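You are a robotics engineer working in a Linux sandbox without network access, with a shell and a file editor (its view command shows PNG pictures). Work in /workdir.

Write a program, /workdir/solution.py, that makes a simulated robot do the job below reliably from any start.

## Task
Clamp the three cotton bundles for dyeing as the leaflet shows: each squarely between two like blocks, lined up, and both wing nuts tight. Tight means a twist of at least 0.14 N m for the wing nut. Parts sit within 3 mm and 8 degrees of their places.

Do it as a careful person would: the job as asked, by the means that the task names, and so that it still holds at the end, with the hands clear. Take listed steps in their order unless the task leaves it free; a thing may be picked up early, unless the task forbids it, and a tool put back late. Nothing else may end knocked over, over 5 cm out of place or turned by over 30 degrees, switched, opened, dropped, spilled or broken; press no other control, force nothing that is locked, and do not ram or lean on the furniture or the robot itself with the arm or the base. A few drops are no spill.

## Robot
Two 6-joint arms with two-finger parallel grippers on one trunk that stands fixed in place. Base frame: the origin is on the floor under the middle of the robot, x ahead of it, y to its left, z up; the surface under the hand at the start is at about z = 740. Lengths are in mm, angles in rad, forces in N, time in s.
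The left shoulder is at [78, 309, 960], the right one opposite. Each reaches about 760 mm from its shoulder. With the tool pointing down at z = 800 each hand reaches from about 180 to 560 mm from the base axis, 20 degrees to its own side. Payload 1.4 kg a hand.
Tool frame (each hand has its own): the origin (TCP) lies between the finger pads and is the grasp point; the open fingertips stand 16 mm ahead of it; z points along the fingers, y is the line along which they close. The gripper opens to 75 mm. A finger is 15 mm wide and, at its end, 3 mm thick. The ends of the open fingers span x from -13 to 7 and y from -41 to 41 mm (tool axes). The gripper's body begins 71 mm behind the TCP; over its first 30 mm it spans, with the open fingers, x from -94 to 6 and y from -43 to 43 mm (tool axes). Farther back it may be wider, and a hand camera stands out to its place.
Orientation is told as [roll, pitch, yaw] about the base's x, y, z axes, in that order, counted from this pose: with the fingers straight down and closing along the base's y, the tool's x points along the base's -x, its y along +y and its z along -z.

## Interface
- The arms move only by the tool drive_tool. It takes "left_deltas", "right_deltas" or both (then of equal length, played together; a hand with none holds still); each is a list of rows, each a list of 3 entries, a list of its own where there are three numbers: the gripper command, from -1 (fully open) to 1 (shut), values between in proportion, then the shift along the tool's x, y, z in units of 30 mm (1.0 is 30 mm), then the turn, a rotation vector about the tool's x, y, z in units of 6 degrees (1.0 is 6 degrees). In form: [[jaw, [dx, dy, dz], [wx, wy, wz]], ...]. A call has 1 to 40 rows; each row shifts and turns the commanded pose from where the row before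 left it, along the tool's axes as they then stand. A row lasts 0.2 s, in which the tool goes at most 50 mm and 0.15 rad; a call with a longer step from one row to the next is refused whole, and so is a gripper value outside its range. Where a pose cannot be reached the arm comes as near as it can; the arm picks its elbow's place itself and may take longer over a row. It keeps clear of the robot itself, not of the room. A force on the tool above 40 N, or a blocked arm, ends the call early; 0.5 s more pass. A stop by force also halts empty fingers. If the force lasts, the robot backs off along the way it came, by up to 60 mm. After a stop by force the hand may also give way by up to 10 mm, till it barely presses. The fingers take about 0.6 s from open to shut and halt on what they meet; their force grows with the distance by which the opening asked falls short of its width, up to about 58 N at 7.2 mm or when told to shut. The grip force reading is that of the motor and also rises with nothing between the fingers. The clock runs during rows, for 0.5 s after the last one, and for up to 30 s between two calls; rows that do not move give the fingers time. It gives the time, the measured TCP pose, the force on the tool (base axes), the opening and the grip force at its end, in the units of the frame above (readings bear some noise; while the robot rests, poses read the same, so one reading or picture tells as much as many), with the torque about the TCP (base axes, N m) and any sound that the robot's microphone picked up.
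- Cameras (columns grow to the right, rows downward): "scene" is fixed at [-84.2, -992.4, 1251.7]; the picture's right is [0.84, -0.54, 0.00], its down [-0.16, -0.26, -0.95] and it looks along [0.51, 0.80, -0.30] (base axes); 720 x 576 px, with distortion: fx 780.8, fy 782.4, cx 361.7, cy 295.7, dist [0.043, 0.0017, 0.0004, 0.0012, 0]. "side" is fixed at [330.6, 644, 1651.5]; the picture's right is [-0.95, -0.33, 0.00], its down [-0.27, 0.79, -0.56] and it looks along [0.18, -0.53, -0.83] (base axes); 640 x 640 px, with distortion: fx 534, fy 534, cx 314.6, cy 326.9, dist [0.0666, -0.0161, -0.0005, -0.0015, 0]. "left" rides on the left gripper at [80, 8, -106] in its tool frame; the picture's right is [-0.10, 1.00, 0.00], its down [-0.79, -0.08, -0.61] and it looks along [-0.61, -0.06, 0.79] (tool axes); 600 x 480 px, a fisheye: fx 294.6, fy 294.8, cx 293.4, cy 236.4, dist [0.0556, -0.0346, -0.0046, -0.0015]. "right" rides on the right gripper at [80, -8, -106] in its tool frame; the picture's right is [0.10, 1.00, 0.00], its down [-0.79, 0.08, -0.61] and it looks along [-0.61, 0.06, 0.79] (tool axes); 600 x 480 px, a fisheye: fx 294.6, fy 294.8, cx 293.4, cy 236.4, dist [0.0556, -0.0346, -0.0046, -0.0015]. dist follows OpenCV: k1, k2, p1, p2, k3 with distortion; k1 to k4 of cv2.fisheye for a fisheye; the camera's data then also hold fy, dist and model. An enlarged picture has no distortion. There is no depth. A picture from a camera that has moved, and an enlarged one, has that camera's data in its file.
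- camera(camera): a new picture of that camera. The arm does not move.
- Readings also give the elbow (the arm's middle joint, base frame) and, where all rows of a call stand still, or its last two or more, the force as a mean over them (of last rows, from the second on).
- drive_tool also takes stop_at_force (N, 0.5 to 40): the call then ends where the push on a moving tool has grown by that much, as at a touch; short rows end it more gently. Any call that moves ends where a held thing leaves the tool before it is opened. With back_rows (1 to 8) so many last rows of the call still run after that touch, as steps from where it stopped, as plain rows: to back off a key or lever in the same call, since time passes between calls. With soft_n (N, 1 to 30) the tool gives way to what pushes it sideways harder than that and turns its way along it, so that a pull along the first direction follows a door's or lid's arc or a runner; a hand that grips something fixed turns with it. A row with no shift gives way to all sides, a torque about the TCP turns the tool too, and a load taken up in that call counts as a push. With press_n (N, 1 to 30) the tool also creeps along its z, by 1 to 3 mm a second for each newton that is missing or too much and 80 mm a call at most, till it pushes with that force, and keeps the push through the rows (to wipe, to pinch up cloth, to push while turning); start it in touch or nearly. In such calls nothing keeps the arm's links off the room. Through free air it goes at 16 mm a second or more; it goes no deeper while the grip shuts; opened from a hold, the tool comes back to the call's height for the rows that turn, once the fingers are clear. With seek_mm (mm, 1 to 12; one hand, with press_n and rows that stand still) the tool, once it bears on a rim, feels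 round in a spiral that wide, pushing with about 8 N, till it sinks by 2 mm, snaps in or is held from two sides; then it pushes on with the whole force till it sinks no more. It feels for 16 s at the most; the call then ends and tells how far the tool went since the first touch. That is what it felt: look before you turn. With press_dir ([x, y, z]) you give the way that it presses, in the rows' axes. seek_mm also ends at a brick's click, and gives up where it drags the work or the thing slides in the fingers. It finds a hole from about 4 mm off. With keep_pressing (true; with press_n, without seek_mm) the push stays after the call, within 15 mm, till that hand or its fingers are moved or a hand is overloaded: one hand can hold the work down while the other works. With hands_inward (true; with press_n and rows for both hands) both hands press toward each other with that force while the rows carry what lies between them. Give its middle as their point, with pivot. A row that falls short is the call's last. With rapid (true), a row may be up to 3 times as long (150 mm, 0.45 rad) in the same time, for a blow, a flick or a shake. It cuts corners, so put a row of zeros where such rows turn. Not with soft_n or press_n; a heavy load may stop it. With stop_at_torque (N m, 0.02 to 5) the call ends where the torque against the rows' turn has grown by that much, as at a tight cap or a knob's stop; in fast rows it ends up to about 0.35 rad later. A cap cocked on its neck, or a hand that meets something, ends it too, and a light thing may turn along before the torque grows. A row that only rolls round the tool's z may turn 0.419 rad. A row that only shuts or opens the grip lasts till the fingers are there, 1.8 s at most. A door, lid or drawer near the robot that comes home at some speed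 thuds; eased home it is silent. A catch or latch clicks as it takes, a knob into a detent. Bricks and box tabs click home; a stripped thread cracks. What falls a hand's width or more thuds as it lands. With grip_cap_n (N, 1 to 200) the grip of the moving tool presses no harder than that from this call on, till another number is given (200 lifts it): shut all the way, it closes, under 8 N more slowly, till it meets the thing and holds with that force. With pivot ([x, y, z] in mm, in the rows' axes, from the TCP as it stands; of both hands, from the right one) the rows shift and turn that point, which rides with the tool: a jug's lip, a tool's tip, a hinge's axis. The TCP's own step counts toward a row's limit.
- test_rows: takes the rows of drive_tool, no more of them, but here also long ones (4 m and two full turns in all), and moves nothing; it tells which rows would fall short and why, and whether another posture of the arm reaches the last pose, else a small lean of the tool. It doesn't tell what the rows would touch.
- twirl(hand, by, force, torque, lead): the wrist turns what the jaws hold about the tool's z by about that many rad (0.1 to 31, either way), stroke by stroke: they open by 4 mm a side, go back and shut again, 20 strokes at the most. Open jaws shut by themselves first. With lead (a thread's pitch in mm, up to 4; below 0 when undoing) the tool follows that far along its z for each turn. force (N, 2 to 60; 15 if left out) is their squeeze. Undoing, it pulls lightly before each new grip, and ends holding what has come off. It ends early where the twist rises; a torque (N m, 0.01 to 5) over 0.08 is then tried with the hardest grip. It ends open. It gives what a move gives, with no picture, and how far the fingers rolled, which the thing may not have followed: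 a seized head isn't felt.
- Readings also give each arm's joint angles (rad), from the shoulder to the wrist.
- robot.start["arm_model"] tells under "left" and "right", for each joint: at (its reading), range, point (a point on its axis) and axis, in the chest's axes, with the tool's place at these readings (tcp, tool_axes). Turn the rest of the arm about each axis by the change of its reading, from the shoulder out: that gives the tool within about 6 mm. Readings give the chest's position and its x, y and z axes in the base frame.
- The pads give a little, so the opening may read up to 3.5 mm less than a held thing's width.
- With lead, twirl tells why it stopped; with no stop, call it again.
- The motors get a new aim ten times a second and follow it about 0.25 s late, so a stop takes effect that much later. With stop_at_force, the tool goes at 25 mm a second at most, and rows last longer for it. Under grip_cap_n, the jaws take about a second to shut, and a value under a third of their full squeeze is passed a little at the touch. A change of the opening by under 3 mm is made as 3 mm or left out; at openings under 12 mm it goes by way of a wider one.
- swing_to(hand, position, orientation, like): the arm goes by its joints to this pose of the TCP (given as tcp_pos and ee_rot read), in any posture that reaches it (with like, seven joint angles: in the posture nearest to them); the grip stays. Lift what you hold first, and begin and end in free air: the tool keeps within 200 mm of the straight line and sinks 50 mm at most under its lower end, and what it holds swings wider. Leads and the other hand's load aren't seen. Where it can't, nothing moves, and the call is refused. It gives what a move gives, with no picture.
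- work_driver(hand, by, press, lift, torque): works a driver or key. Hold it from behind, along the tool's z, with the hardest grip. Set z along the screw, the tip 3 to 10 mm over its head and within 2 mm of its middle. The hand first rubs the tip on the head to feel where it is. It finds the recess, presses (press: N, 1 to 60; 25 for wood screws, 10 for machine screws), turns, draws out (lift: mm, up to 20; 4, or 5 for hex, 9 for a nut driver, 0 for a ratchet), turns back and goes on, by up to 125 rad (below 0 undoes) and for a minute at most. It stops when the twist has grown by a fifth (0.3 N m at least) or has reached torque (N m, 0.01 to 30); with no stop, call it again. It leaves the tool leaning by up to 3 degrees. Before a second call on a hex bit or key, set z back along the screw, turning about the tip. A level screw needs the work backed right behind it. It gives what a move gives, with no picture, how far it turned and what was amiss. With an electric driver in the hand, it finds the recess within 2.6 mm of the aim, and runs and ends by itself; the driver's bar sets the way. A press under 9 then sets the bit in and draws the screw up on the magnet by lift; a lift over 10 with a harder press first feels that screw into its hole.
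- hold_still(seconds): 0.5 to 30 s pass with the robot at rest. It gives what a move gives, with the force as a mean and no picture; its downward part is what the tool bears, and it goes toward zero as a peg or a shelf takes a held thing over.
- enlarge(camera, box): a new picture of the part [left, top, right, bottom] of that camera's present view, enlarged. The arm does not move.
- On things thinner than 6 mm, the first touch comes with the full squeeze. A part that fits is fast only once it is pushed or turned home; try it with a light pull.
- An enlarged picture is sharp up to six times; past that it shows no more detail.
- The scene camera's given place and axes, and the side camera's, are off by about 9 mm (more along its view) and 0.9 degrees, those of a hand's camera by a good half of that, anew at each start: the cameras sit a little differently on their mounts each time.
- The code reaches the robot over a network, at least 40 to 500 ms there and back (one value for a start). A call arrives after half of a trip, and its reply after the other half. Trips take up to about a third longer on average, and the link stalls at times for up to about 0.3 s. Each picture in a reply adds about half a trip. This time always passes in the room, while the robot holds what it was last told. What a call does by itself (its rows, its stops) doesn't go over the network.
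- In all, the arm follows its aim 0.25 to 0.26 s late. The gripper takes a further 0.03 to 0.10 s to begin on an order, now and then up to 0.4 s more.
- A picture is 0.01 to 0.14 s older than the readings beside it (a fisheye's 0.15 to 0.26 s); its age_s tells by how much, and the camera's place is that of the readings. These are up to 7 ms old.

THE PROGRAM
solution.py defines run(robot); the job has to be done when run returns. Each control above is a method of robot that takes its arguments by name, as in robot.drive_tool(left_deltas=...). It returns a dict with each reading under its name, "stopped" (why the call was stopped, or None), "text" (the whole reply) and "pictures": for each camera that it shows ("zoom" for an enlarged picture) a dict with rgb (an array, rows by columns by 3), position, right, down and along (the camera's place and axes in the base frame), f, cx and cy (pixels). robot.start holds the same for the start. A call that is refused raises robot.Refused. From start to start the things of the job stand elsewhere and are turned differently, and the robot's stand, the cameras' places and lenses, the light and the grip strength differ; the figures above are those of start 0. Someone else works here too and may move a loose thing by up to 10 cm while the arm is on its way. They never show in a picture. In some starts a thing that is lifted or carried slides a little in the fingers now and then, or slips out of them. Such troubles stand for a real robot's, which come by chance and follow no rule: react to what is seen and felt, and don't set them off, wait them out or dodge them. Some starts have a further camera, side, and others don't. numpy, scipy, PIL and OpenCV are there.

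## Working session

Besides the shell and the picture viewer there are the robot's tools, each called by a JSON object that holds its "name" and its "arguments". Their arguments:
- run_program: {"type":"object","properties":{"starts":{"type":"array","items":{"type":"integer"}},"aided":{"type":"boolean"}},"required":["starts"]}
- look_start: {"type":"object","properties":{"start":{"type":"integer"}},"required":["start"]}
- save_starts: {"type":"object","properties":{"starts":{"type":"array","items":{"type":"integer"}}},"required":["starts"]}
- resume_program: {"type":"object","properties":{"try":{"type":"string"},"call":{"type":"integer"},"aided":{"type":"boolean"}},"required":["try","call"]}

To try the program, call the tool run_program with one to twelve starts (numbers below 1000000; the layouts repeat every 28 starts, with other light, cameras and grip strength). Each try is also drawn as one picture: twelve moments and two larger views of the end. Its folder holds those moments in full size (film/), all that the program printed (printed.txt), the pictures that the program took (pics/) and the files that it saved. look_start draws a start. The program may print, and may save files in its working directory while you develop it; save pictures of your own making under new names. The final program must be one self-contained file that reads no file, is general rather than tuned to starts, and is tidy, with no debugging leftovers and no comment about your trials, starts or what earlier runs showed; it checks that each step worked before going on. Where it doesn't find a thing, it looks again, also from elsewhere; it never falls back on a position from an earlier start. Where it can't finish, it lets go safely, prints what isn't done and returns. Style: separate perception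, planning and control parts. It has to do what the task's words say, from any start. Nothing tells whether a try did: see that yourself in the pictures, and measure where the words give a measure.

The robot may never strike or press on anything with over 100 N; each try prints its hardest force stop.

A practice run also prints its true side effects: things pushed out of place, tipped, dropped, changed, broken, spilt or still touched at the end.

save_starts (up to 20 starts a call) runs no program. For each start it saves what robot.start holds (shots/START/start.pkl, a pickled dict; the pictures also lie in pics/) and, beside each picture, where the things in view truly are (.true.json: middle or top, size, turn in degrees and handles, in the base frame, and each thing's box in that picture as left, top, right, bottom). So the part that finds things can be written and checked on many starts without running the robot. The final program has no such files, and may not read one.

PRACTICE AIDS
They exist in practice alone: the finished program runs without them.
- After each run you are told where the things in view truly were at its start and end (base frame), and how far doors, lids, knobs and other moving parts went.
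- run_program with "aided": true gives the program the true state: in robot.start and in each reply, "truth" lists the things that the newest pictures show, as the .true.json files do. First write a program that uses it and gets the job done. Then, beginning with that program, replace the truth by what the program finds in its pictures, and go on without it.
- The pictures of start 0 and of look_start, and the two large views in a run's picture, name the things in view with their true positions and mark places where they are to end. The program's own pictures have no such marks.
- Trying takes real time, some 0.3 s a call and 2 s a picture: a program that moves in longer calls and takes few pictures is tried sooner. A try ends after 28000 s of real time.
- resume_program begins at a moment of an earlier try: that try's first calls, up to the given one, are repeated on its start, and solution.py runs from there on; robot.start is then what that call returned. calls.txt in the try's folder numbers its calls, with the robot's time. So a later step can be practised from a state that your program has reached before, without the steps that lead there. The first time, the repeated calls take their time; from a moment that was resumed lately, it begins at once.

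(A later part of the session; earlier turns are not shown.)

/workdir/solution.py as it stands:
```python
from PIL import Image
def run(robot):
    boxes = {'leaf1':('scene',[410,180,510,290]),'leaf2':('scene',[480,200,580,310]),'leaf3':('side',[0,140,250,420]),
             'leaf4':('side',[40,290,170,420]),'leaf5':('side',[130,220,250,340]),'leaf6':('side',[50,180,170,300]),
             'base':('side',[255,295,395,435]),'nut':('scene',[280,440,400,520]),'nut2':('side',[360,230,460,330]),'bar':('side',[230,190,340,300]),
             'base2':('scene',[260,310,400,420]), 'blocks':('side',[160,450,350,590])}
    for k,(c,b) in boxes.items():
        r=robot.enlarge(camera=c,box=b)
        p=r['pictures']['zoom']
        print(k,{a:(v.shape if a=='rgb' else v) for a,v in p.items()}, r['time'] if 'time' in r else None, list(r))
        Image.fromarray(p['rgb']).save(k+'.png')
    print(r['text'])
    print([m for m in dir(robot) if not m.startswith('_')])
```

View /workdir/m.png

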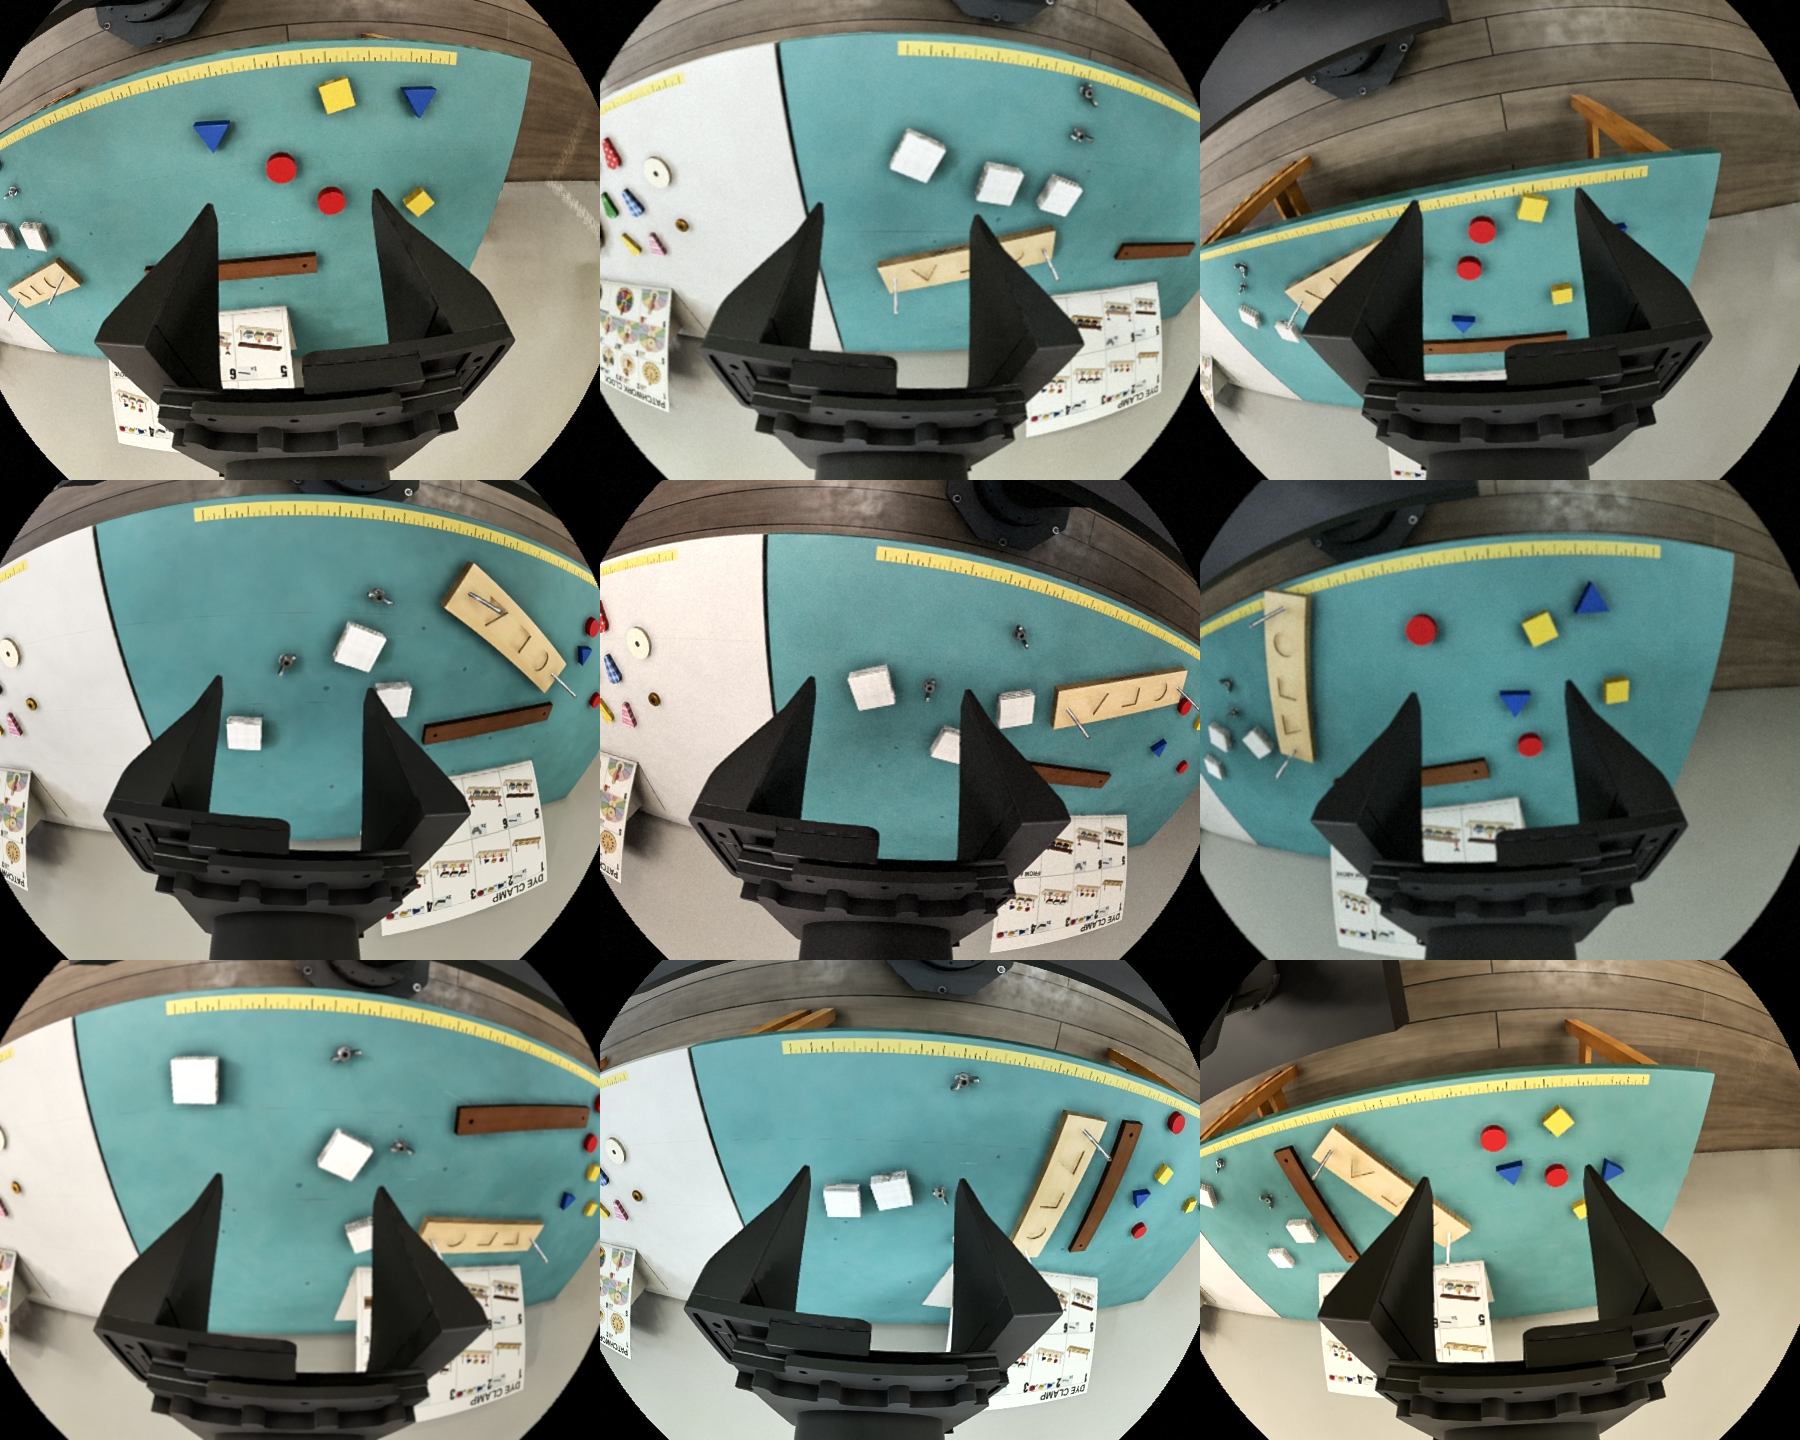

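```bash
cd /workdir; cat > layouts.py <<'E'
import json,glob,pickle,numpy as np
def truth(s):
    th={}
    for f in glob.glob(f'/workdir/shots/{s}/pics/*.true.json'):
        for t in json.load(open(f))['things']:
            th[(t['name'],tuple(t['centre']))]=t
    return list(th.values())
def start(s): return pickle.load(open(f'/workdir/shots/{s}/start.pkl','rb'))
if __name__=='__main__':
    S=set()
    for s in range(28):
        T=truth(s); st=start(s)
        S|=set((t['name'],tuple(t['size']),tuple(t['foot_top_z'])) for t in T)
        L=np.array(st['arm_model']['left']['point'][0][:2]);R=np.array(st['arm_model']['right']['point'][0][:2])
        d=lambda p:(int(np.linalg.norm(p[:2]-L)),int(np.linalg.norm(p[:2]-R)))
        b=[t for t in T if 'base' in t['name']][0]; c=np.array(b['centre'][:2]); u=np.array([np.cos(np.radians(b['yaw'])),np.sin(np.radians(b['yaw']))])
        f=lambda n:[min(d(np.array(t['centre']))) for t in T if n in t['name']]
        print(s,L,'studs',d(c-130*u),d(c+130*u),'mid',d(c),'bar',[d(np.array(t['centre'])) for t in T if 'bar' in t['name']][0],'blk',max(f('block')),'bund',sorted(f('bundle')),'nut',f('nut'))
    print(S)
    for s in (0,5,9):
        m=start(s)['arm_model']['left']; print(m['range'])
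E
python3 layouts.py
```

```text
0 [ 60. 300.] studs (526, 573) (362, 687) mid (432, 619) bar (744, 621) blk 566 bund [471, 505, 556] nut [420, 305]
1 [ 60. 300.] studs (633, 542) (857, 573) mid (742, 542) bar (526, 768) blk 497 bund [342, 394, 445] nut [311, 363]
2 [ 60. 300.] studs (558, 614) (321, 620) mid (436, 603) bar (667, 729) blk 574 bund [410, 522, 547] nut [413, 412]
3 [ 60. 300.] studs (509, 665) (366, 766) mid (424, 705) bar (630, 905) blk 598 bund [494, 572, 573] nut [518, 486]
4 [ 60. 300.] studs (379, 690) (527, 556) mid (440, 613) bar (644, 927) blk 563 bund [505, 585, 707] nut [412, 434]
5 [ 60. 300.] studs (364, 642) (386, 386) mid (352, 514) bar (495, 648) blk 454 bund [367, 471, 475] nut [317, 360]
6 [ 60. 300.] studs (448, 566) (454, 794) mid (432, 677) bar (574, 726) blk 575 bund [406, 463, 531] nut [359, 357]
7 [ 60. 300.] studs (411, 529) (416, 767) mid (393, 646) bar (522, 826) blk 528 bund [384, 464, 556] nut [388, 349]
8 [ 60. 300.] studs (316, 551) (529, 435) mid (416, 479) bar (613, 598) blk 505 bund [393, 414, 475] nut [299, 376]
9 [ 60. 300.] studs (318, 467) (402, 726) mid (338, 596) bar (523, 703) blk 469 bund [454, 487, 540] nut [344, 367]
10 [ 60. 300.] studs (499, 697) (311, 742) mid (395, 708) bar (605, 804) blk 630 bund [369, 538, 596] nut [397, 422]
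11 [ 60. 300.] studs (227, 490) (482, 552) mid (353, 506) bar (507, 748) blk 474 bund [404, 469, 479] nut [402, 372]
12 [ 60. 300.] studs (580, 579) (511, 756) mid (531, 661) bar (313, 499) blk 469 bund [254, 368, 521] nut [390, 246]
13 [ 60. 300.] studs (233, 709) (422, 640) mid (315, 663) bar (517, 734) blk 538 bund [312, 466, 538] nut [375, 444]
14 [ 60. 300.] studs (423, 701) (521, 521) mid (456, 603) bar (641, 595) blk 508 bund [418, 439, 439] nut [372, 323]
15 [ 60. 300.] studs (527, 546) (330, 638) mid (420, 580) bar (562, 675) blk 526 bund [413, 440, 562] nut [380, 305]
16 [ 60. 300.] studs (314, 656) (469, 500) mid (377, 569) bar (562, 636) blk 452 bund [310, 358, 473] nut [374, 283]
17 [ 60. 300.] studs (518, 676) (340, 739) mid (419, 696) bar (605, 882) blk 645 bund [452, 575, 589] nut [415, 360]
18 [ 60. 300.] studs (411, 695) (570, 586) mid (479, 630) bar (578, 826) blk 508 bund [448, 525, 558] nut [474, 385]
19 [ 60. 300.] studs (415, 462) (475, 720) mid (427, 591) bar (652, 651) blk 570 bund [448, 499, 526] nut [353, 431]
20 [ 60. 300.] studs (322, 545) (556, 482) mid (435, 498) bar (602, 656) blk 546 bund [408, 456, 482] nut [320, 311]
21 [ 60. 300.] studs (284, 693) (393, 496) mid (317, 588) bar (516, 595) blk 527 bund [409, 438, 493] nut [332, 361]
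22 [ 60. 300.] studs (406, 544) (434, 787) mid (400, 664) bar (552, 732) blk 555 bund [332, 499, 559] nut [430, 370]
23 [ 60. 300.] studs (582, 685) (344, 504) mid (460, 587) bar (420, 670) blk 545 bund [443, 447, 601] nut [478, 336]
24 [ 60. 300.] studs (325, 504) (578, 637) mid (450, 560) bar (646, 728) blk 588 bund [461, 546, 603] nut [463, 354]
25 [ 60. 300.] studs (440, 672) (590, 547) mid (504, 598) bar (605, 751) blk 654 bund [514, 580, 618] nut [405, 335]
26 [ 60. 300.] studs (491, 854) (269, 618) mid (374, 734) bar (423, 614) blk 581 bund [344, 488, 591] nut [428, 368]
27 [ 60. 300.] studs (533, 522) (482, 727) mid (491, 620) bar (713, 605) blk 487 bund [434, 465, 535] nut [454, 285]
{('folded cotton bundle', (52.0, 52.0, 20.0), (740.0, 760.0)), ('round resist block', (38.0, 38.0, 16.0), (740.0, 756.0)), ('dye clamp base', (300.0, 72.0, 88.0), (740.0, 827.0)), ('wing nut', (36.0, 19.0, 20.0), (740.0, 760.0)), ('clamp bar', (300.0, 40.0, 12.0), (740.0, 752.0)), ('square resist block', (33.0, 33.0, 16.0), (740.0, 756.0)), ('triangle resist block', (43.0, 38.0, 16.0), (740.0, 756.0))}
[[-2.58309, 3.01942], [-1.53589, 2.05949], [0.0, 0.0], [0.03491, 3.05433], [-1.53589, 1.53589], [0.03491, 3.10669], [-2.05949, 2.05949]]
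[[-2.58309, 3.01942], [-1.53589, 2.05949], [0.0, 0.0], [0.03491, 3.05433], [-1.53589, 1.53589], [0.03491, 3.10669], [-2.05949, 2.05949]]
[[-2.58309, 3.01942], [-1.53589, 2.05949], [0.0, 0.0], [0.03491, 3.05433], [-1.53589, 1.53589], [0.03491, 3.10669], [-2.05949, 2.05949]]
```

```bash
mkdir -p /workdir/dev; cd /workdir
cat > dev/common.py <<'E'
import numpy as np, pickle, math
from scipy.spatial.transform import Rotation as Rot
R0=np.diag([-1.,1,-1])
def rotv(v): return Rot.from_rotvec(v).as_matrix()
def logr(R): return Rot.from_matrix(R).as_rotvec()
def Rz(a): return rotv([0,0,a])
def Ry(a): return rotv([0,a,0])
def Rx(a): return rotv([a,0,0])
def pose(R,p):
    T=np.eye(4);T[:3,:3]=R;T[:3,3]=p;return T
def inv(T): return pose(T[:3,:3].T,-T[:3,:3].T@T[:3,3])
def from_reading(r,h): return pose(Rot.from_euler('xyz',r[h+'_ee_rot']).as_matrix()@R0,r[h+'_tcp_pos'])
def tool(p,yaw=0,pitch=0): return pose(Rz(yaw)@Ry(-pitch)@R0,p)
def rows_between(A,B,jaw,step=40,turn=0.12,n=None):
    w=logr(A[:3,:3].T@B[:3,:3]); d=B[:3,3]-A[:3,3]
    n=n or max(1,int(np.ceil(max(np.linalg.norm(d)/step,np.linalg.norm(w)/turn))))
    out=[]
    for i in range(n):
        R=A[:3,:3]@rotv(w*i/n)
        out.append([float(jaw),(R.T@d/n/30).tolist(),(w/n/np.radians(6)).tolist()])
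    return out
class Bot:
    def __init__(s,robot):
        s.r=robot; s.last=robot.start; s.cmd={h:from_reading(robot.start,h) for h in('left','right')}; s.jaw={'left':-1,'right':-1}; s.log=[]
    def rec(s,kind,r,**k):
        s.log.append((kind,k,r)); 
        if 'left_tcp_pos' in r: s.last=r
        return r
    def go(s,h,T,jaw=None,step=40,turn=0.12,n=None,wait=0,**kw):
        if jaw is not None: s.jaw[h]=jaw
        rows=rows_between(s.cmd[h],T,s.jaw[h],step,turn,n)+[[s.jaw[h],[0,0,0],[0,0,0]]]*wait
        r=s.r.drive_tool(**{h+'_deltas':rows},**kw); s.cmd[h]=T.copy()
        s.rec('go',r,h=h,T=T.copy())
        M=from_reading(r,h)
        print('go',h,'t',r['time'],'cmd',T[:3,3].round(1),'err',(M[:3,3]-T[:3,3]).round(1),np.degrees(logr(M[:3,:3]@T[:3,:3].T)).round(2),'F',r[h+'_force'],'w',r[h+'_grip_width'],r[h+'_gripper_force'],r['stopped'],list(r.get('pictures',{})))
        return r
    def cam(s,c): return s.rec('cam',s.r.camera(camera=c),c=c)
    def zoom(s,c,box): return s.rec('zoom',s.r.enlarge(camera=c,box=[int(b) for b in box]),c=c,box=box)
    def save(s): pickle.dump(s.log,open('log.pkl','wb'))
E
cat > dev/e1.py <<'E'
def run(robot):
    b=Bot(robot); h='left'
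    try:
        r=b.go(h,b.cmd[h]); print(r['text']); print(list(r))
        b.go(h,b.cmd[h]); b.go(h,b.cmd[h])
        T=tool([460,190,880],np.radians(-68),0)
        r=b.go(h,T); b.go(h,T); b.go(h,T,wait=5)
        r=b.cam(h); print(r['text'],list(r))
        b.zoom(h,[150,30,450,270])
        for ax in range(3):
            for sg in (1,-1):
                for i in range(6):
                    T=T.copy(); T[ax,3]+=sg*1.0
                    b.go(h,T)
        b.cam(h)
        for sg in (1,-1):
            for i in range(5):
                T=T.copy(); T[:3,:3]=Rz(sg*np.radians(.5))@T[:3,:3]
                b.go(h,T)
        b.cam(h)
        r=robot.test_rows(left_deltas=rows_between(T,tool([640,190,800],0,0),-1,n=4)); print(r['text'],list(r))
    finally: b.save()
E
cat dev/common.py dev/e1.py > solution.py
```

```text
(no output)
```

{"name": "run_program", "arguments": {"starts": [0], "aided": true}}

```text
start 0: the program ran to its end; ended at 51 s after 57 calls; force stops 0; side effects: none; picture: runs/004_start0/film.png
truly, at the start (base frame, mm): dye clamp base middle [471.0, 164.0, 784.0], turned 112.0 degrees; round resist block middle [446.0, 381.0, 748.0], turned -107.0 degrees; round resist block middle [591.0, 423.0, 748.0], turned -81.0 degrees; folded cotton bundle middle [555.0, -46.0, 750.0], turned -11.0 degrees; square resist block middle [373.0, 444.0, 748.0], turned -38.0 degrees; square resist block middle [584.0, 513.0, 748.0], turned -95.0 degrees; folded cotton bundle middle [499.0, -128.0, 750.0], turned -88.0 degrees; triangle resist block middle [433.0, 502.0, 748.0], turned -84.0 degrees; triangle resist block middle [624.0, 249.0, 748.0], turned -71.0 degrees; folded cotton bundle middle [565.0, -320.0, 750.0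], turned -94.0 degrees; clamp bar middle [661.0, -140.0, 746.0], turned 95.0 degrees; wing nut middle [393.0, -43.0, 750.0], turned 12.0 degrees; wing nut middle [355.0, -219.0, 750.0], turned -27.0 degrees
truly, at the end (base frame, mm): dye clamp base middle [471.0, 164.0, 784.0], turned 112.0 degrees; round resist block middle [446.0, 381.0, 748.0], turned -107.0 degrees; round resist block middle [591.0, 423.0, 748.0], turned -81.0 degrees; folded cotton bundle middle [555.0, -46.0, 750.0], turned -11.0 degrees; square resist block middle [373.0, 444.0, 748.0], turned -38.0 degrees; square resist block middle [584.0, 513.0, 748.0], turned -95.0 degrees; folded cotton bundle middle [499.0, -128.0, 750.0], turned -88.0 degrees; triangle resist block middle [433.0, 502.0, 748.0], turned -84.0 degrees; triangle resist block middle [624.0, 249.0, 748.0], turned -71.0 degrees; folded cotton bundle middle [565.0, -320.0, 750.0], turned -94.0 degrees; clamp bar middle [661.0, -140.0, 746.0], turned 95.0 degrees; wing nut middle [393.0, -43.0, 750.0], turned 12.0 degrees; wing nut middle [355.0, -219.0, 750.0], turned -27.0 degrees; dye clamp leaflet middle [851.0, 127.0, 873.0], turned -97.0 degrees
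.  -0.5 -0.4] [-0.1   0.08  0.1 ] F [-1.7, 0.6, -0.5] w 74.9 0.1 None []
go left t 34.1 cmd [460. 190. 884.] err [ 0.6 -0.2 -1.1] [-0.09  0.21  0.1 ] F [0.8, 0.2, -0.1] w 74.9 0.2 None []
go left t 35.0 cmd [460. 190. 885.] err [ 0.6 -0.3 -0.6] [-0.09  0.21  0.1 ] F [-0.5, 0.0, -0.6] w 74.9 0.0 None []
go left t 35.9 cmd [460. 190. 886.] err [ 0.   0.3 -1. ] [-0.    0.31  0.1 ] F [0.3, 0.3, -0.5] w 74.9 0.0 None []
go left t 36.8 cmd [460. 190. 885.] err [-0.4  0.2 -0.4] [-0.    0.31  0.1 ] F [1.2, -1.5, -0.9] w 74.9 0.1 None []
go left t 37.7 cmd [460. 190. 884.] err [-1.1  0.2 -0.4] [0.01 0.44 0.11] F [-1.1, 0.3, 0.0] w 74.9 0.0 None []
go left t 38.6 cmd [460. 190. 883.] err [-0.7 -0.1 -0.2] [-0.    0.31  0.1 ] F [0.6, -0.6, 0.7] w 74.9 0.1 None []
go left t 39.5 cmd [460. 190. 882.] err [-0.7 -0.1  0.9] [-0.    0.31  0.1 ] F [0.7, -0.3, 0.3] w 74.9 0.0 None []
go left t 40.4 cmd [460. 190. 881.] err [-0.9  0.1  0.8] [-0.    0.31  0.1 ] F [1.1, -0.8, 0.9] w 74.9 0.0 None []
go left t 41.3 cmd [460. 190. 880.] err [-1.2 -0.1  0.4] [-0.    0.31  0.1 ] F [0.2, 0.6, 0.1] w 74.9 0.1 None []
go left t 42.5 cmd [460. 190. 880.] err [-1.3 -0.1  0.4] [-0.    0.31 -0.4 ] F [0.3, 0.2, -0.1] w 74.9 0.0 None []
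go left t 43.4 cmd [460. 190. 880.] err [-0.3 -0.2  0.7] [ 0.04  0.2  -0.44] F [0.3, -0.2, 0.4] w 74.9 0.0 None []
go left t 44.2 cmd [460. 190. 880.] err [-0.1  0.   0.6] [-0.09  0.21 -0.31] F [-1.2, 0.7, -0.2] w 74.9 0.0 None []
go left t 45.1 cmd [460. 190. 880.] err [0.  0.  0.7] [-0.05  0.1  -0.29] F [-1.8, 0.1, -0.5] w 74.9 0.0 None []
go left t 46.0 cmd [460. 190. 880.] err [ 0.1 -0.1  0.5] [-0.15  0.06 -0.45] F [-0.1, 0.0, 1.3] w 74.9 0.1 None []
go left t 46.9 cmd [460. 190. 880.] err [ 0.1 -0.3  0.7] [-0.15  0.06  0.05] F [-1.0, 1.0, 0.1] w 74.9 0.0 None []
go left t 47.8 cmd [460. 190. 880.] err [-0.2 -0.5  0. ] [-0.1   0.08  0.21] F [1.7, -0.9, -0.1] w 74.9 0.0 None []
go left t 48.7 cmd [460. 190. 880.] err [-0.4 -0.7 -0.1] [-0.13  0.01  0.31] F [1.1, -0.9, 1.1] w 74.9 0.1 None []
go left t 49.7 cmd [460. 190. 880.] err [-0.7 -0.4 -0.4] [-0.07  0.16  0.01] F [4.1, -1.4, 0.2] w 74.9 0.0 None []
go left t 50.6 cmd [460. 190. 880.] err [-0.3 -0.6  0.3] [-0.06  0.16  0.22] F [-1.4, 0.6, -0.6] w 74.9 0.0 None []
left hand would fall short: row 2, 3, 4 (row 2: joint 4 at its end (1 is at the shoulder); short by 23.0 mm and 0.14 rad; no clear posture reaches the last pose from here) ['stopped', 'text', 'left hand would fall short', 'truth', 'pictures']
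```

```bash
cd /workdir; d=$(ls -d runs/* | tail -1); cat $d/printed.txt; ls $d $d/pics
```

```text
go left t 1.1 cmd [279.7 433.8 981.6] err [-0.1  0.1  0. ] [0. 0. 0.] F [0.3, 0.0, -0.6] w 74.9 0.1 None []
time: 1.1
left_tcp_pos: [279.6, 433.9, 981.6]
left_ee_rot: [0.01, -0.002, 0.004]
left_force: [0.3, 0.0, -0.6]
left_mean force: [-0.32, 0.0, -0.12]
left_wrist_torque: [-0.03, 0.01, 0.02]
left_grip_width: 74.9
left_gripper_force: 0.1
left_joint angles: [-0.464, 0.084, 0.0, 1.731, 1.321, 1.58, -0.461]
left_elbow: [98.1, 318.9, 1223.0]
right_tcp_pos: [327.4, -220.5, 983.9]
right_ee_rot: [0.004, -0.002, 0.002]
right_force: [0.2, 0.3, -0.1]
right_mean force: [0.33, 0.1, 0.05]
right_wrist_torque: [0.03, 0.01, 0.0]
right_grip_width: 74.9
right_gripper_force: 0.1
right_joint angles: [0.248, 0.185, 0.0, 1.607, 1.346, 1.567, 0.246]
right_elbow: [126.1, -283.0, 1220.0]
left joints allow a turn about the tool's z of: [1.571, -2.618]
chest position: [-0.1, -0.0, 960.2]
chest axes: [[1.0, 0.0, 0.0], [0.0, 1.0, 0.0], [0.0, 0.0, 1.0]]
['stopped', 'text', 'time', 'left_tcp_pos', 'left_ee_rot', 'left_force', 'left_mean force', 'left_wrist_torque', 'left_grip_width', 'left_gripper_force', 'left_joint angles', 'left_elbow', 'right_tcp_pos', 'right_ee_rot', 'right_force', 'right_mean force', 'right_wrist_torque', 'right_grip_width', 'right_gripper_force', 'right_joint angles', 'right_elbow', "left joints allow a turn about the tool's z of", 'chest position', 'chest axes', 'truth', 'pictures']
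go left t 2.0 cmd [279.7 433.8 981.6] err [-0.1  0.1  0. ] [0. 0. 0.] F [0.5, -0.4, 0.5] w 74.9 0.1 None []
go left t 2.9 cmd [279.7 433.8 981.6] err [-0.1  0.1  0. ] [0. 0. 0.] F [-0.7, -0.1, -0.4] w 74.9 0.1 None []
go left t 5.6 cmd [460. 190. 880.] err [-0.6 -0.8 -0.3] [-0.04  0.11  0.33] F [-4.4, 1.5, -1.4] w 74.9 0.1 None []
go left t 6.5 cmd [460. 190. 880.] err [-0.3 -1.  -0.2] [-0.15  0.06  0.33] F [-1.8, 0.5, -1.2] w 74.9 0.1 None []
go left t 8.4 cmd [460. 190. 880.] err [-0.2 -1.  -0.2] [-0.15  0.06  0.33] F [-1.5, 0.3, -0.2] w 74.9 0.0 None []
taken ['stopped', 'text', 'taken', 'truth', 'pictures']
go left t 9.9 cmd [461. 190. 880.] err [-0.7 -0.9 -0.9] [-0.15  0.06  0.33] F [-1.4, 0.4, 0.8] w 74.9 0.0 None []
go left t 10.8 cmd [462. 190. 880.] err [-0.3 -1.  -0.4] [-0.15  0.06  0.33] F [-1.0, 0.2, -0.9] w 74.9 0.1 None []
go left t 11.7 cmd [463. 190. 880.] err [-0.2 -0.9  0. ] [-0.15  0.06  0.33] F [-2.0, 0.8, -0.2] w 74.9 0.0 None []
go left t 12.6 cmd [464. 190. 880.] err [-0.8 -0.8  0.3] [-0.11 -0.04  0.33] F [-1.6, 0.6, -0.2] w 74.9 0.1 None []
go left t 13.5 cmd [465. 190. 880.] err [-0.1 -1.2  0.9] [-0.11 -0.04  0.33] F [-1.3, 0.3, 0.0] w 74.9 0.1 None []
go left t 14.4 cmd [466. 190. 880.] err [-0.2 -1.   0.2] [-0.15  0.06  0.33] F [-1.8, 1.5, 1.5] w 74.9 0.0 None []
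go left t 15.3 cmd [465. 190. 880.] err [-0.9 -0.5 -0.6] [0.04 0.2  0.33] F [1.2, -1.9, -0.3] w 74.9 0.1 None []
go left t 16.2 cmd [464. 190. 880.] err [ 0.1 -0.5 -0.6] [-0.    0.31  0.33] F [2.2, -0.5, -0.1] w 74.9 0.2 None []
go left t 17.1 cmd [463. 190. 880.] err [-0.3  0.  -0.1] [-0.    0.31  0.33] F [1.9, -0.5, -0.1] w 74.9 0.0 None []
go left t 18.0 cmd [462. 190. 880.] err [-0.7  0.1 -0.8] [0.1  0.35 0.33] F [2.4, -0.7, 0.7] w 74.9 0.0 None []
go left t 18.9 cmd [461. 190. 880.] err [-0.4 -0.5 -0.6] [-0.    0.31  0.22] F [1.8, -0.8, 0.8] w 74.9 0.0 None []
go left t 19.8 cmd [460. 190. 880.] err [-0.7  0.1 -1.1] [-0.    0.31  0.22] F [2.7, -0.6, -0.2] w 74.9 0.1 None []
go left t 20.6 cmd [460. 191. 880.] err [-0.4 -0.2 -0.7] [-0.    0.31  0.33] F [2.6, -1.2, 0.6] w 74.9 0.1 None []
go left t 21.5 cmd [460. 192. 880.] err [-0.2 -0.7 -0.6] [-0.    0.31  0.33] F [1.5, -0.1, -0.1] w 74.9 0.0 None []
go left t 22.4 cmd [460. 193. 880.] err [-0.7 -0.7 -0.3] [-0.    0.31  0.33] F [-1.9, -0.3, -0.3] w 74.9 0.0 None []
go left t 23.4 cmd [460. 194. 880.] err [-0.7 -1.3 -0.4] [-0.    0.31  0.33] F [0.3, 0.1, 0.5] w 74.9 0.1 None []
go left t 24.2 cmd [460. 195. 880.] err [-0.9 -0.3 -0.5] [-0.    0.31  0.33] F [0.6, -0.6, 0.0] w 74.9 0.0 None []
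go left t 25.1 cmd [460. 196. 880.] err [-0.4  0.  -0.4] [-0.    0.31  0.33] F [2.4, -0.9, -0.1] w 74.9 0.0 None []
go left t 26.0 cmd [460. 195. 880.] err [-0.4  0.  -0.1] [-0.    0.31  0.22] F [-1.2, 0.2, -0.5] w 74.9 0.1 None []
go left t 26.9 cmd [460. 194. 880.] err [-0.6  0.6 -0.6] [-0.    0.31  0.1 ] F [-2.6, 1.2, -1.0] w 74.9 0.0 None []
go left t 27.8 cmd [460. 193. 880.] err [0.3 0.9 0.3] [-0.04  0.11  0.1 ] F [-1.0, 0.6, 0.2] w 74.9 0.0 None []
go left t 28.7 cmd [460. 192. 880.] err [1.1 0.3 0.5] [-0.1   0.08  0.1 ] F [-1.5, -0.1, -0.4] w 74.9 0.1 None []
go left t 29.6 cmd [460. 191. 880.] err [ 0.7 -0.3  1.2] [-0.1   0.08 -0.01] F [-1.2, 0.7, -0.4] w 74.9 0.1 None []
go left t 30.5 cmd [460. 190. 880.] err [ 0.7 -0.1  0.4] [-0.1   0.08 -0.01] F [-1.5, 0.4, 0.5] w 74.9 0.0 None []
go left t 31.4 cmd [460. 190. 881.] err [ 0.7 -0.1  0.7] [-0.1   0.08  0.1 ] F [2.9, -1.1, -0.2] w 74.9 0.0 None []
go left t 32.3 cmd [460. 190. 882.] err [ 0.4 -0.2 -0.1] [-0.04  0.11  0.1 ] F [0.9, 0.9, -0.6] w 74.9 0.1 None []
go left t 33.2 cmd [460. 190. 883.] err [ 1.  -0.5 -0.4] [-0.1   0.08  0.1 ] F [-1.7, 0.6, -0.5] w 74.9 0.1 None []
go left t 34.1 cmd [460. 190. 884.] err [ 0.6 -0.2 -1.1] [-0.09  0.21  0.1 ] F [0.8, 0.2, -0.1] w 74.9 0.2 None []
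go left t 35.0 cmd [460. 190. 885.] err [ 0.6 -0.3 -0.6] [-0.09  0.21  0.1 ] F [-0.5, 0.0, -0.6] w 74.9 0.0 None []
go left t 35.9 cmd [460. 190. 886.] err [ 0.   0.3 -1. ] [-0.    0.31  0.1 ] F [0.3, 0.3, -0.5] w 74.9 0.0 None []
go left t 36.8 cmd [460. 190. 885.] err [-0.4  0.2 -0.4] [-0.    0.31  0.1 ] F [1.2, -1.5, -0.9] w 74.9 0.1 None []
go left t 37.7 cmd [460. 190. 884.] err [-1.1  0.2 -0.4] [0.01 0.44 0.11] F [-1.1, 0.3, 0.0] w 74.9 0.0 None []
go left t 38.6 cmd [460. 190. 883.] err [-0.7 -0.1 -0.2] [-0.    0.31  0.1 ] F [0.6, -0.6, 0.7] w 74.9 0.1 None []
go left t 39.5 cmd [460. 190. 882.] err [-0.7 -0.1  0.9] [-0.    0.31  0.1 ] F [0.7, -0.3, 0.3] w 74.9 0.0 None []
go left t 40.4 cmd [460. 190. 881.] err [-0.9  0.1  0.8] [-0.    0.31  0.1 ] F [1.1, -0.8, 0.9] w 74.9 0.0 None []
go left t 41.3 cmd [460. 190. 880.] err [-1.2 -0.1  0.4] [-0.    0.31  0.1 ] F [0.2, 0.6, 0.1] w 74.9 0.1 None []
go left t 42.5 cmd [460. 190. 880.] err [-1.3 -0.1  0.4] [-0.    0.31 -0.4 ] F [0.3, 0.2, -0.1] w 74.9 0.0 None []
go left t 43.4 cmd [460. 190. 880.] err [-0.3 -0.2  0.7] [ 0.04  0.2  -0.44] F [0.3, -0.2, 0.4] w 74.9 0.0 None []
go left t 44.2 cmd [460. 190. 880.] err [-0.1  0.   0.6] [-0.09  0.21 -0.31] F [-1.2, 0.7, -0.2] w 74.9 0.0 None []
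go left t 45.1 cmd [460. 190. 880.] err [0.  0.  0.7] [-0.05  0.1  -0.29] F [-1.8, 0.1, -0.5] w 74.9 0.0 None []
go left t 46.0 cmd [460. 190. 880.] err [ 0.1 -0.1  0.5] [-0.15  0.06 -0.45] F [-0.1, 0.0, 1.3] w 74.9 0.1 None []
go left t 46.9 cmd [460. 190. 880.] err [ 0.1 -0.3  0.7] [-0.15  0.06  0.05] F [-1.0, 1.0, 0.1] w 74.9 0.0 None []
go left t 47.8 cmd [460. 190. 880.] err [-0.2 -0.5  0. ] [-0.1   0.08  0.21] F [1.7, -0.9, -0.1] w 74.9 0.0 None []
go left t 48.7 cmd [460. 190. 880.] err [-0.4 -0.7 -0.1] [-0.13  0.01  0.31] F [1.1, -0.9, 1.1] w 74.9 0.1 None []
go left t 49.7 cmd [460. 190. 880.] err [-0.7 -0.4 -0.4] [-0.07  0.16  0.01] F [4.1, -1.4, 0.2] w 74.9 0.0 None []
go left t 50.6 cmd [460. 190. 880.] err [-0.3 -0.6  0.3] [-0.06  0.16  0.22] F [-1.4, 0.6, -0.6] w 74.9 0.0 None []
left hand would fall short: row 2, 3, 4 (row 2: joint 4 at its end (1 is at the shoulder); short by 23.0 mm and 0.14 rad; no clear posture reaches the last pose from here) ['stopped', 'text', 'left hand would fall short', 'truth', 'pictures']
runs/004_start0:
calls.txt
film
film.png
log.pkl
pics
printed.txt
solution.py

runs/004_start0/pics:
000_left.json
000_left.png
000_right.json
000_right.png
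000_scene.json
000_scene.png
000_side.json
000_side.png
008_left.json
008_left.png
009_zoom.json
009_zoom.png
052_left.json
052_left.png
065_left.json
065_left.png
```

```bash
cd /workdir; cat > dev/mont.py <<'E'
import sys
from PIL import Image, ImageDraw
def mont(fs,out='/workdir/m.png',cols=3,w=600):
    ims=[Image.open(f).convert('RGB') if isinstance(f,str) else Image.fromarray(f) for f in fs]
    ims=[im.resize((w,int(im.height*w/im.width)),Image.LANCZOS) if im.width!=w else im for im in ims]
    h=max(i.height for i in ims); rows=-(-len(ims)//cols)
    W=Image.new('RGB',(cols*w,rows*h))
    for i,im in enumerate(ims):
        if isinstance(fs[i],str): ImageDraw.Draw(im).text((4,4),fs[i].split('/')[-1],fill=(255,0,255))
        W.paste(im,((i%cols)*w,(i//cols)*h))
    W.save(out)
if __name__=='__main__': mont(sys.argv[3:],cols=int(sys.argv[1]),w=int(sys.argv[2]))
E
python3 dev/mont.py 2 800 runs/004_start0/pics/{008_left,009_zoom}.png; cat runs/004_start0/pics/{008_left,009_zoom}.json; python3 -c "
import pickle
L=pickle.load(open('runs/004_start0/log.pkl','rb'))
for k,a,r in L:
    if k in('cam','zoom'): print([t for t in r['truth'] if 'leaf' in t['name'] or 'base' in t['name']] if isinstance(r['truth'],list) else r['truth'])
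"
```

```text
{"position": [436.1, 266.2, 986.5], "right": [0.9578, 0.2873, -0.0017], "down": [0.228, -0.7563, 0.6132], "along": [0.1749, -0.5878, -0.7898], "f": 294.6, "cx": 293.4, "cy": 236.4, "fy": 294.8, "dist": [0.0556, -0.0346, -0.0046, -0.0015], "model": "fisheye", "age_s": 0.184}{"position": [436.1, 266.2, 986.5], "right": [0.9578, 0.2873, -0.0017], "down": [0.2279, -0.7563, 0.6132], "along": [0.1749, -0.5878, -0.7898], "f": 448.9, "cx": 283.4, "cy": 480.3, "age_s": 0.198}[{'name': 'dye clamp base', 'centre': [471.0, 164.0, 784.0], 'size': [300.0, 72.0, 88.0], 'yaw': 112.0, 'tilt': 0, 'foot_top_z': [740.0, 827.0]}, {'name': 'dye clamp leaflet', 'centre': [851.0, 127.0, 873.0], 'size': [420.0, 193.0, 265.0], 'yaw': -97.0, 'tilt': 0, 'foot_top_z': [740.0, 1005.0]}]
[{'name': 'dye clamp base', 'centre': [471.0, 164.0, 784.0], 'size': [300.0, 72.0, 88.0], 'yaw': 112.0, 'tilt': 0, 'foot_top_z': [740.0, 827.0]}, {'name': 'dye clamp leaflet', 'centre': [851.0, 127.0, 873.0], 'size': [420.0, 193.0, 265.0], 'yaw': -97.0, 'tilt': 0, 'foot_top_z': [740.0, 1005.0]}]
[{'name': 'dye clamp base', 'centre': [471.0, 164.0, 784.0], 'size': [300.0, 72.0, 88.0], 'yaw': 112.0, 'tilt': 0, 'foot_top_z': [740.0, 827.0]}, {'name': 'dye clamp leaflet', 'centre': [851.0, 127.0, 873.0], 'size': [420.0, 193.0, 265.0], 'yaw': -97.0, 'tilt': 0, 'foot_top_z': [740.0, 1005.0]}]
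[{'name': 'dye clamp base', 'centre': [471.0, 164.0, 784.0], 'size': [300.0, 72.0, 88.0], 'yaw': 112.0, 'tilt': 0, 'foot_top_z': [740.0, 827.0]}, {'name': 'dye clamp leaflet', 'centre': [851.0, 127.0, 873.0], 'size': [420.0, 193.0, 265.0], 'yaw': -97.0, 'tilt': 0, 'foot_top_z': [740.0, 1005.0]}]
```

View /workdir/m.png

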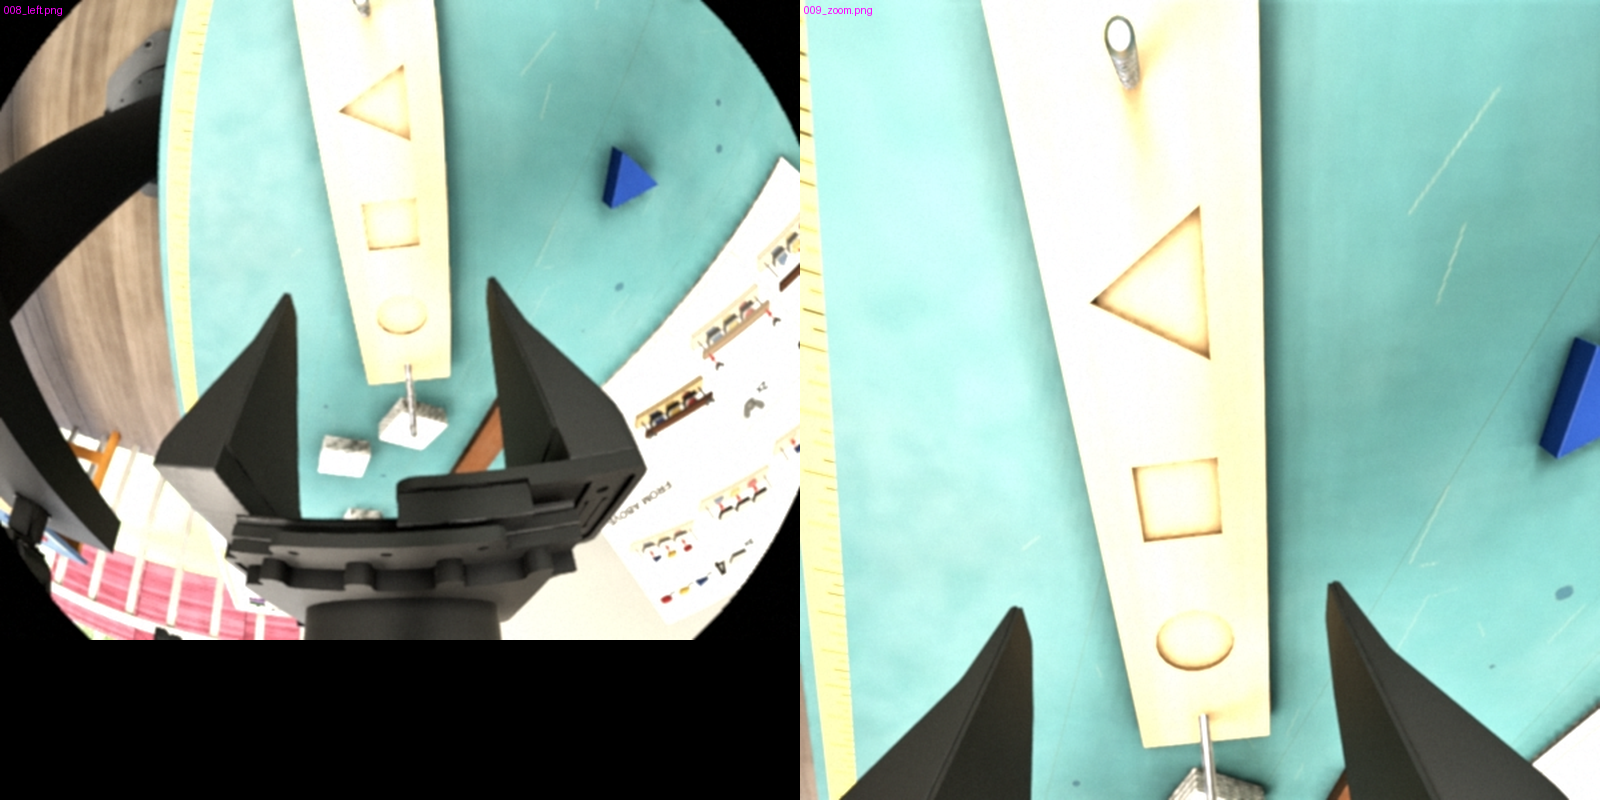

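```bash
cd /workdir; cat > dev/e2.py <<'E'
def run(robot):
    b=Bot(robot); h='left'; rad=np.radians
    T=robot.start['truth']
    base=[t for t in T if 'base' in t['name']][0]; c=np.array(base['centre'][:2]); y=rad(base['yaw']); u=np.array([np.cos(y),np.sin(y)])
    L=np.array([60,300]); az=np.arctan2(*(c-L)[::-1])
    rng=np.random.default_rng(1)
    try:
        for i in range(22):
            rel=rng.uniform(-1.8,1.8); p=rng.uniform(-.1,.35); z=rng.uniform(870,940)
            xy=c+rng.uniform(-50,50,2)+30*np.array([np.cos(az+rel),np.sin(az+rel)])
            d=np.linalg.norm(xy-L)
            if d>440: xy=L+(xy-L)*440/d
            T=tool([*xy,z],az+rel,p)
            if i: b.go(h,tool([*xy,z],az,p))
            b.go(h,T,wait=2); b.cam(h)
            if i%3==0: b.zoom(h,[130,10,470,300])
        # small steps: hysteresis
        yy=y if np.cos(y-az)>0 else y+np.pi
        T=tool([*c,860],yy,0); b.go(h,tool([*c,900],az)); b.go(h,T,wait=2); b.cam(h)
        for dv,w in [((3,0,0),0),((-3,0,0),0),((0,3,0),0),((0,-3,0),0),((0,0,0),2),((0,0,0),2),((0,0,0),-2),((0,0,0),-2),((0,0,0),-2),((0,0,20),0),((0,0,-20),0)]:
            T=T.copy(); T[:3,3]+=dv; T[:3,:3]=Rz(rad(w))@T[:3,:3]; b.go(h,T,wait=2); b.cam(h)
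        # drag by the near stud
        s=min([c+130*u,c-130*u],key=lambda p:np.linalg.norm(p-L))
        a2=np.arctan2(*(s-L)[::-1]); e=np.array([np.cos(a2),np.sin(a2)])
        g=s-5*e
        b.go(h,tool([*g,880],a2)); b.cam(h); b.go(h,tool([*g,805],a2),step=15); b.cam(h)
        b.go(h,b.cmd[h],jaw=1,wait=3); b.cam(h)
        g2=g+np.array([60,-20]); b.go(h,tool([*g2,805],a2),step=5); b.cam('side')
        P=b.cmd[h]; b.go(h,tool([*g2,805],a2+rad(25)),turn=.05); b.cam('side')
        b.go(h,tool([*(g2+[40,0]),805],a2+rad(25)),step=5); b.cam('side')
        b.go(h,b.cmd[h],jaw=-1,wait=3); b.go(h,tool([*g2,920],a2))
        for k,a,r in b.log[-12:]:
            if k=='cam': print([(t['centre'],t['yaw']) for t in r['truth'] if 'base' in t['name']])
    finally: b.save()
E
cat dev/common.py dev/e2.py > solution.py
```

```text
(no output)
```

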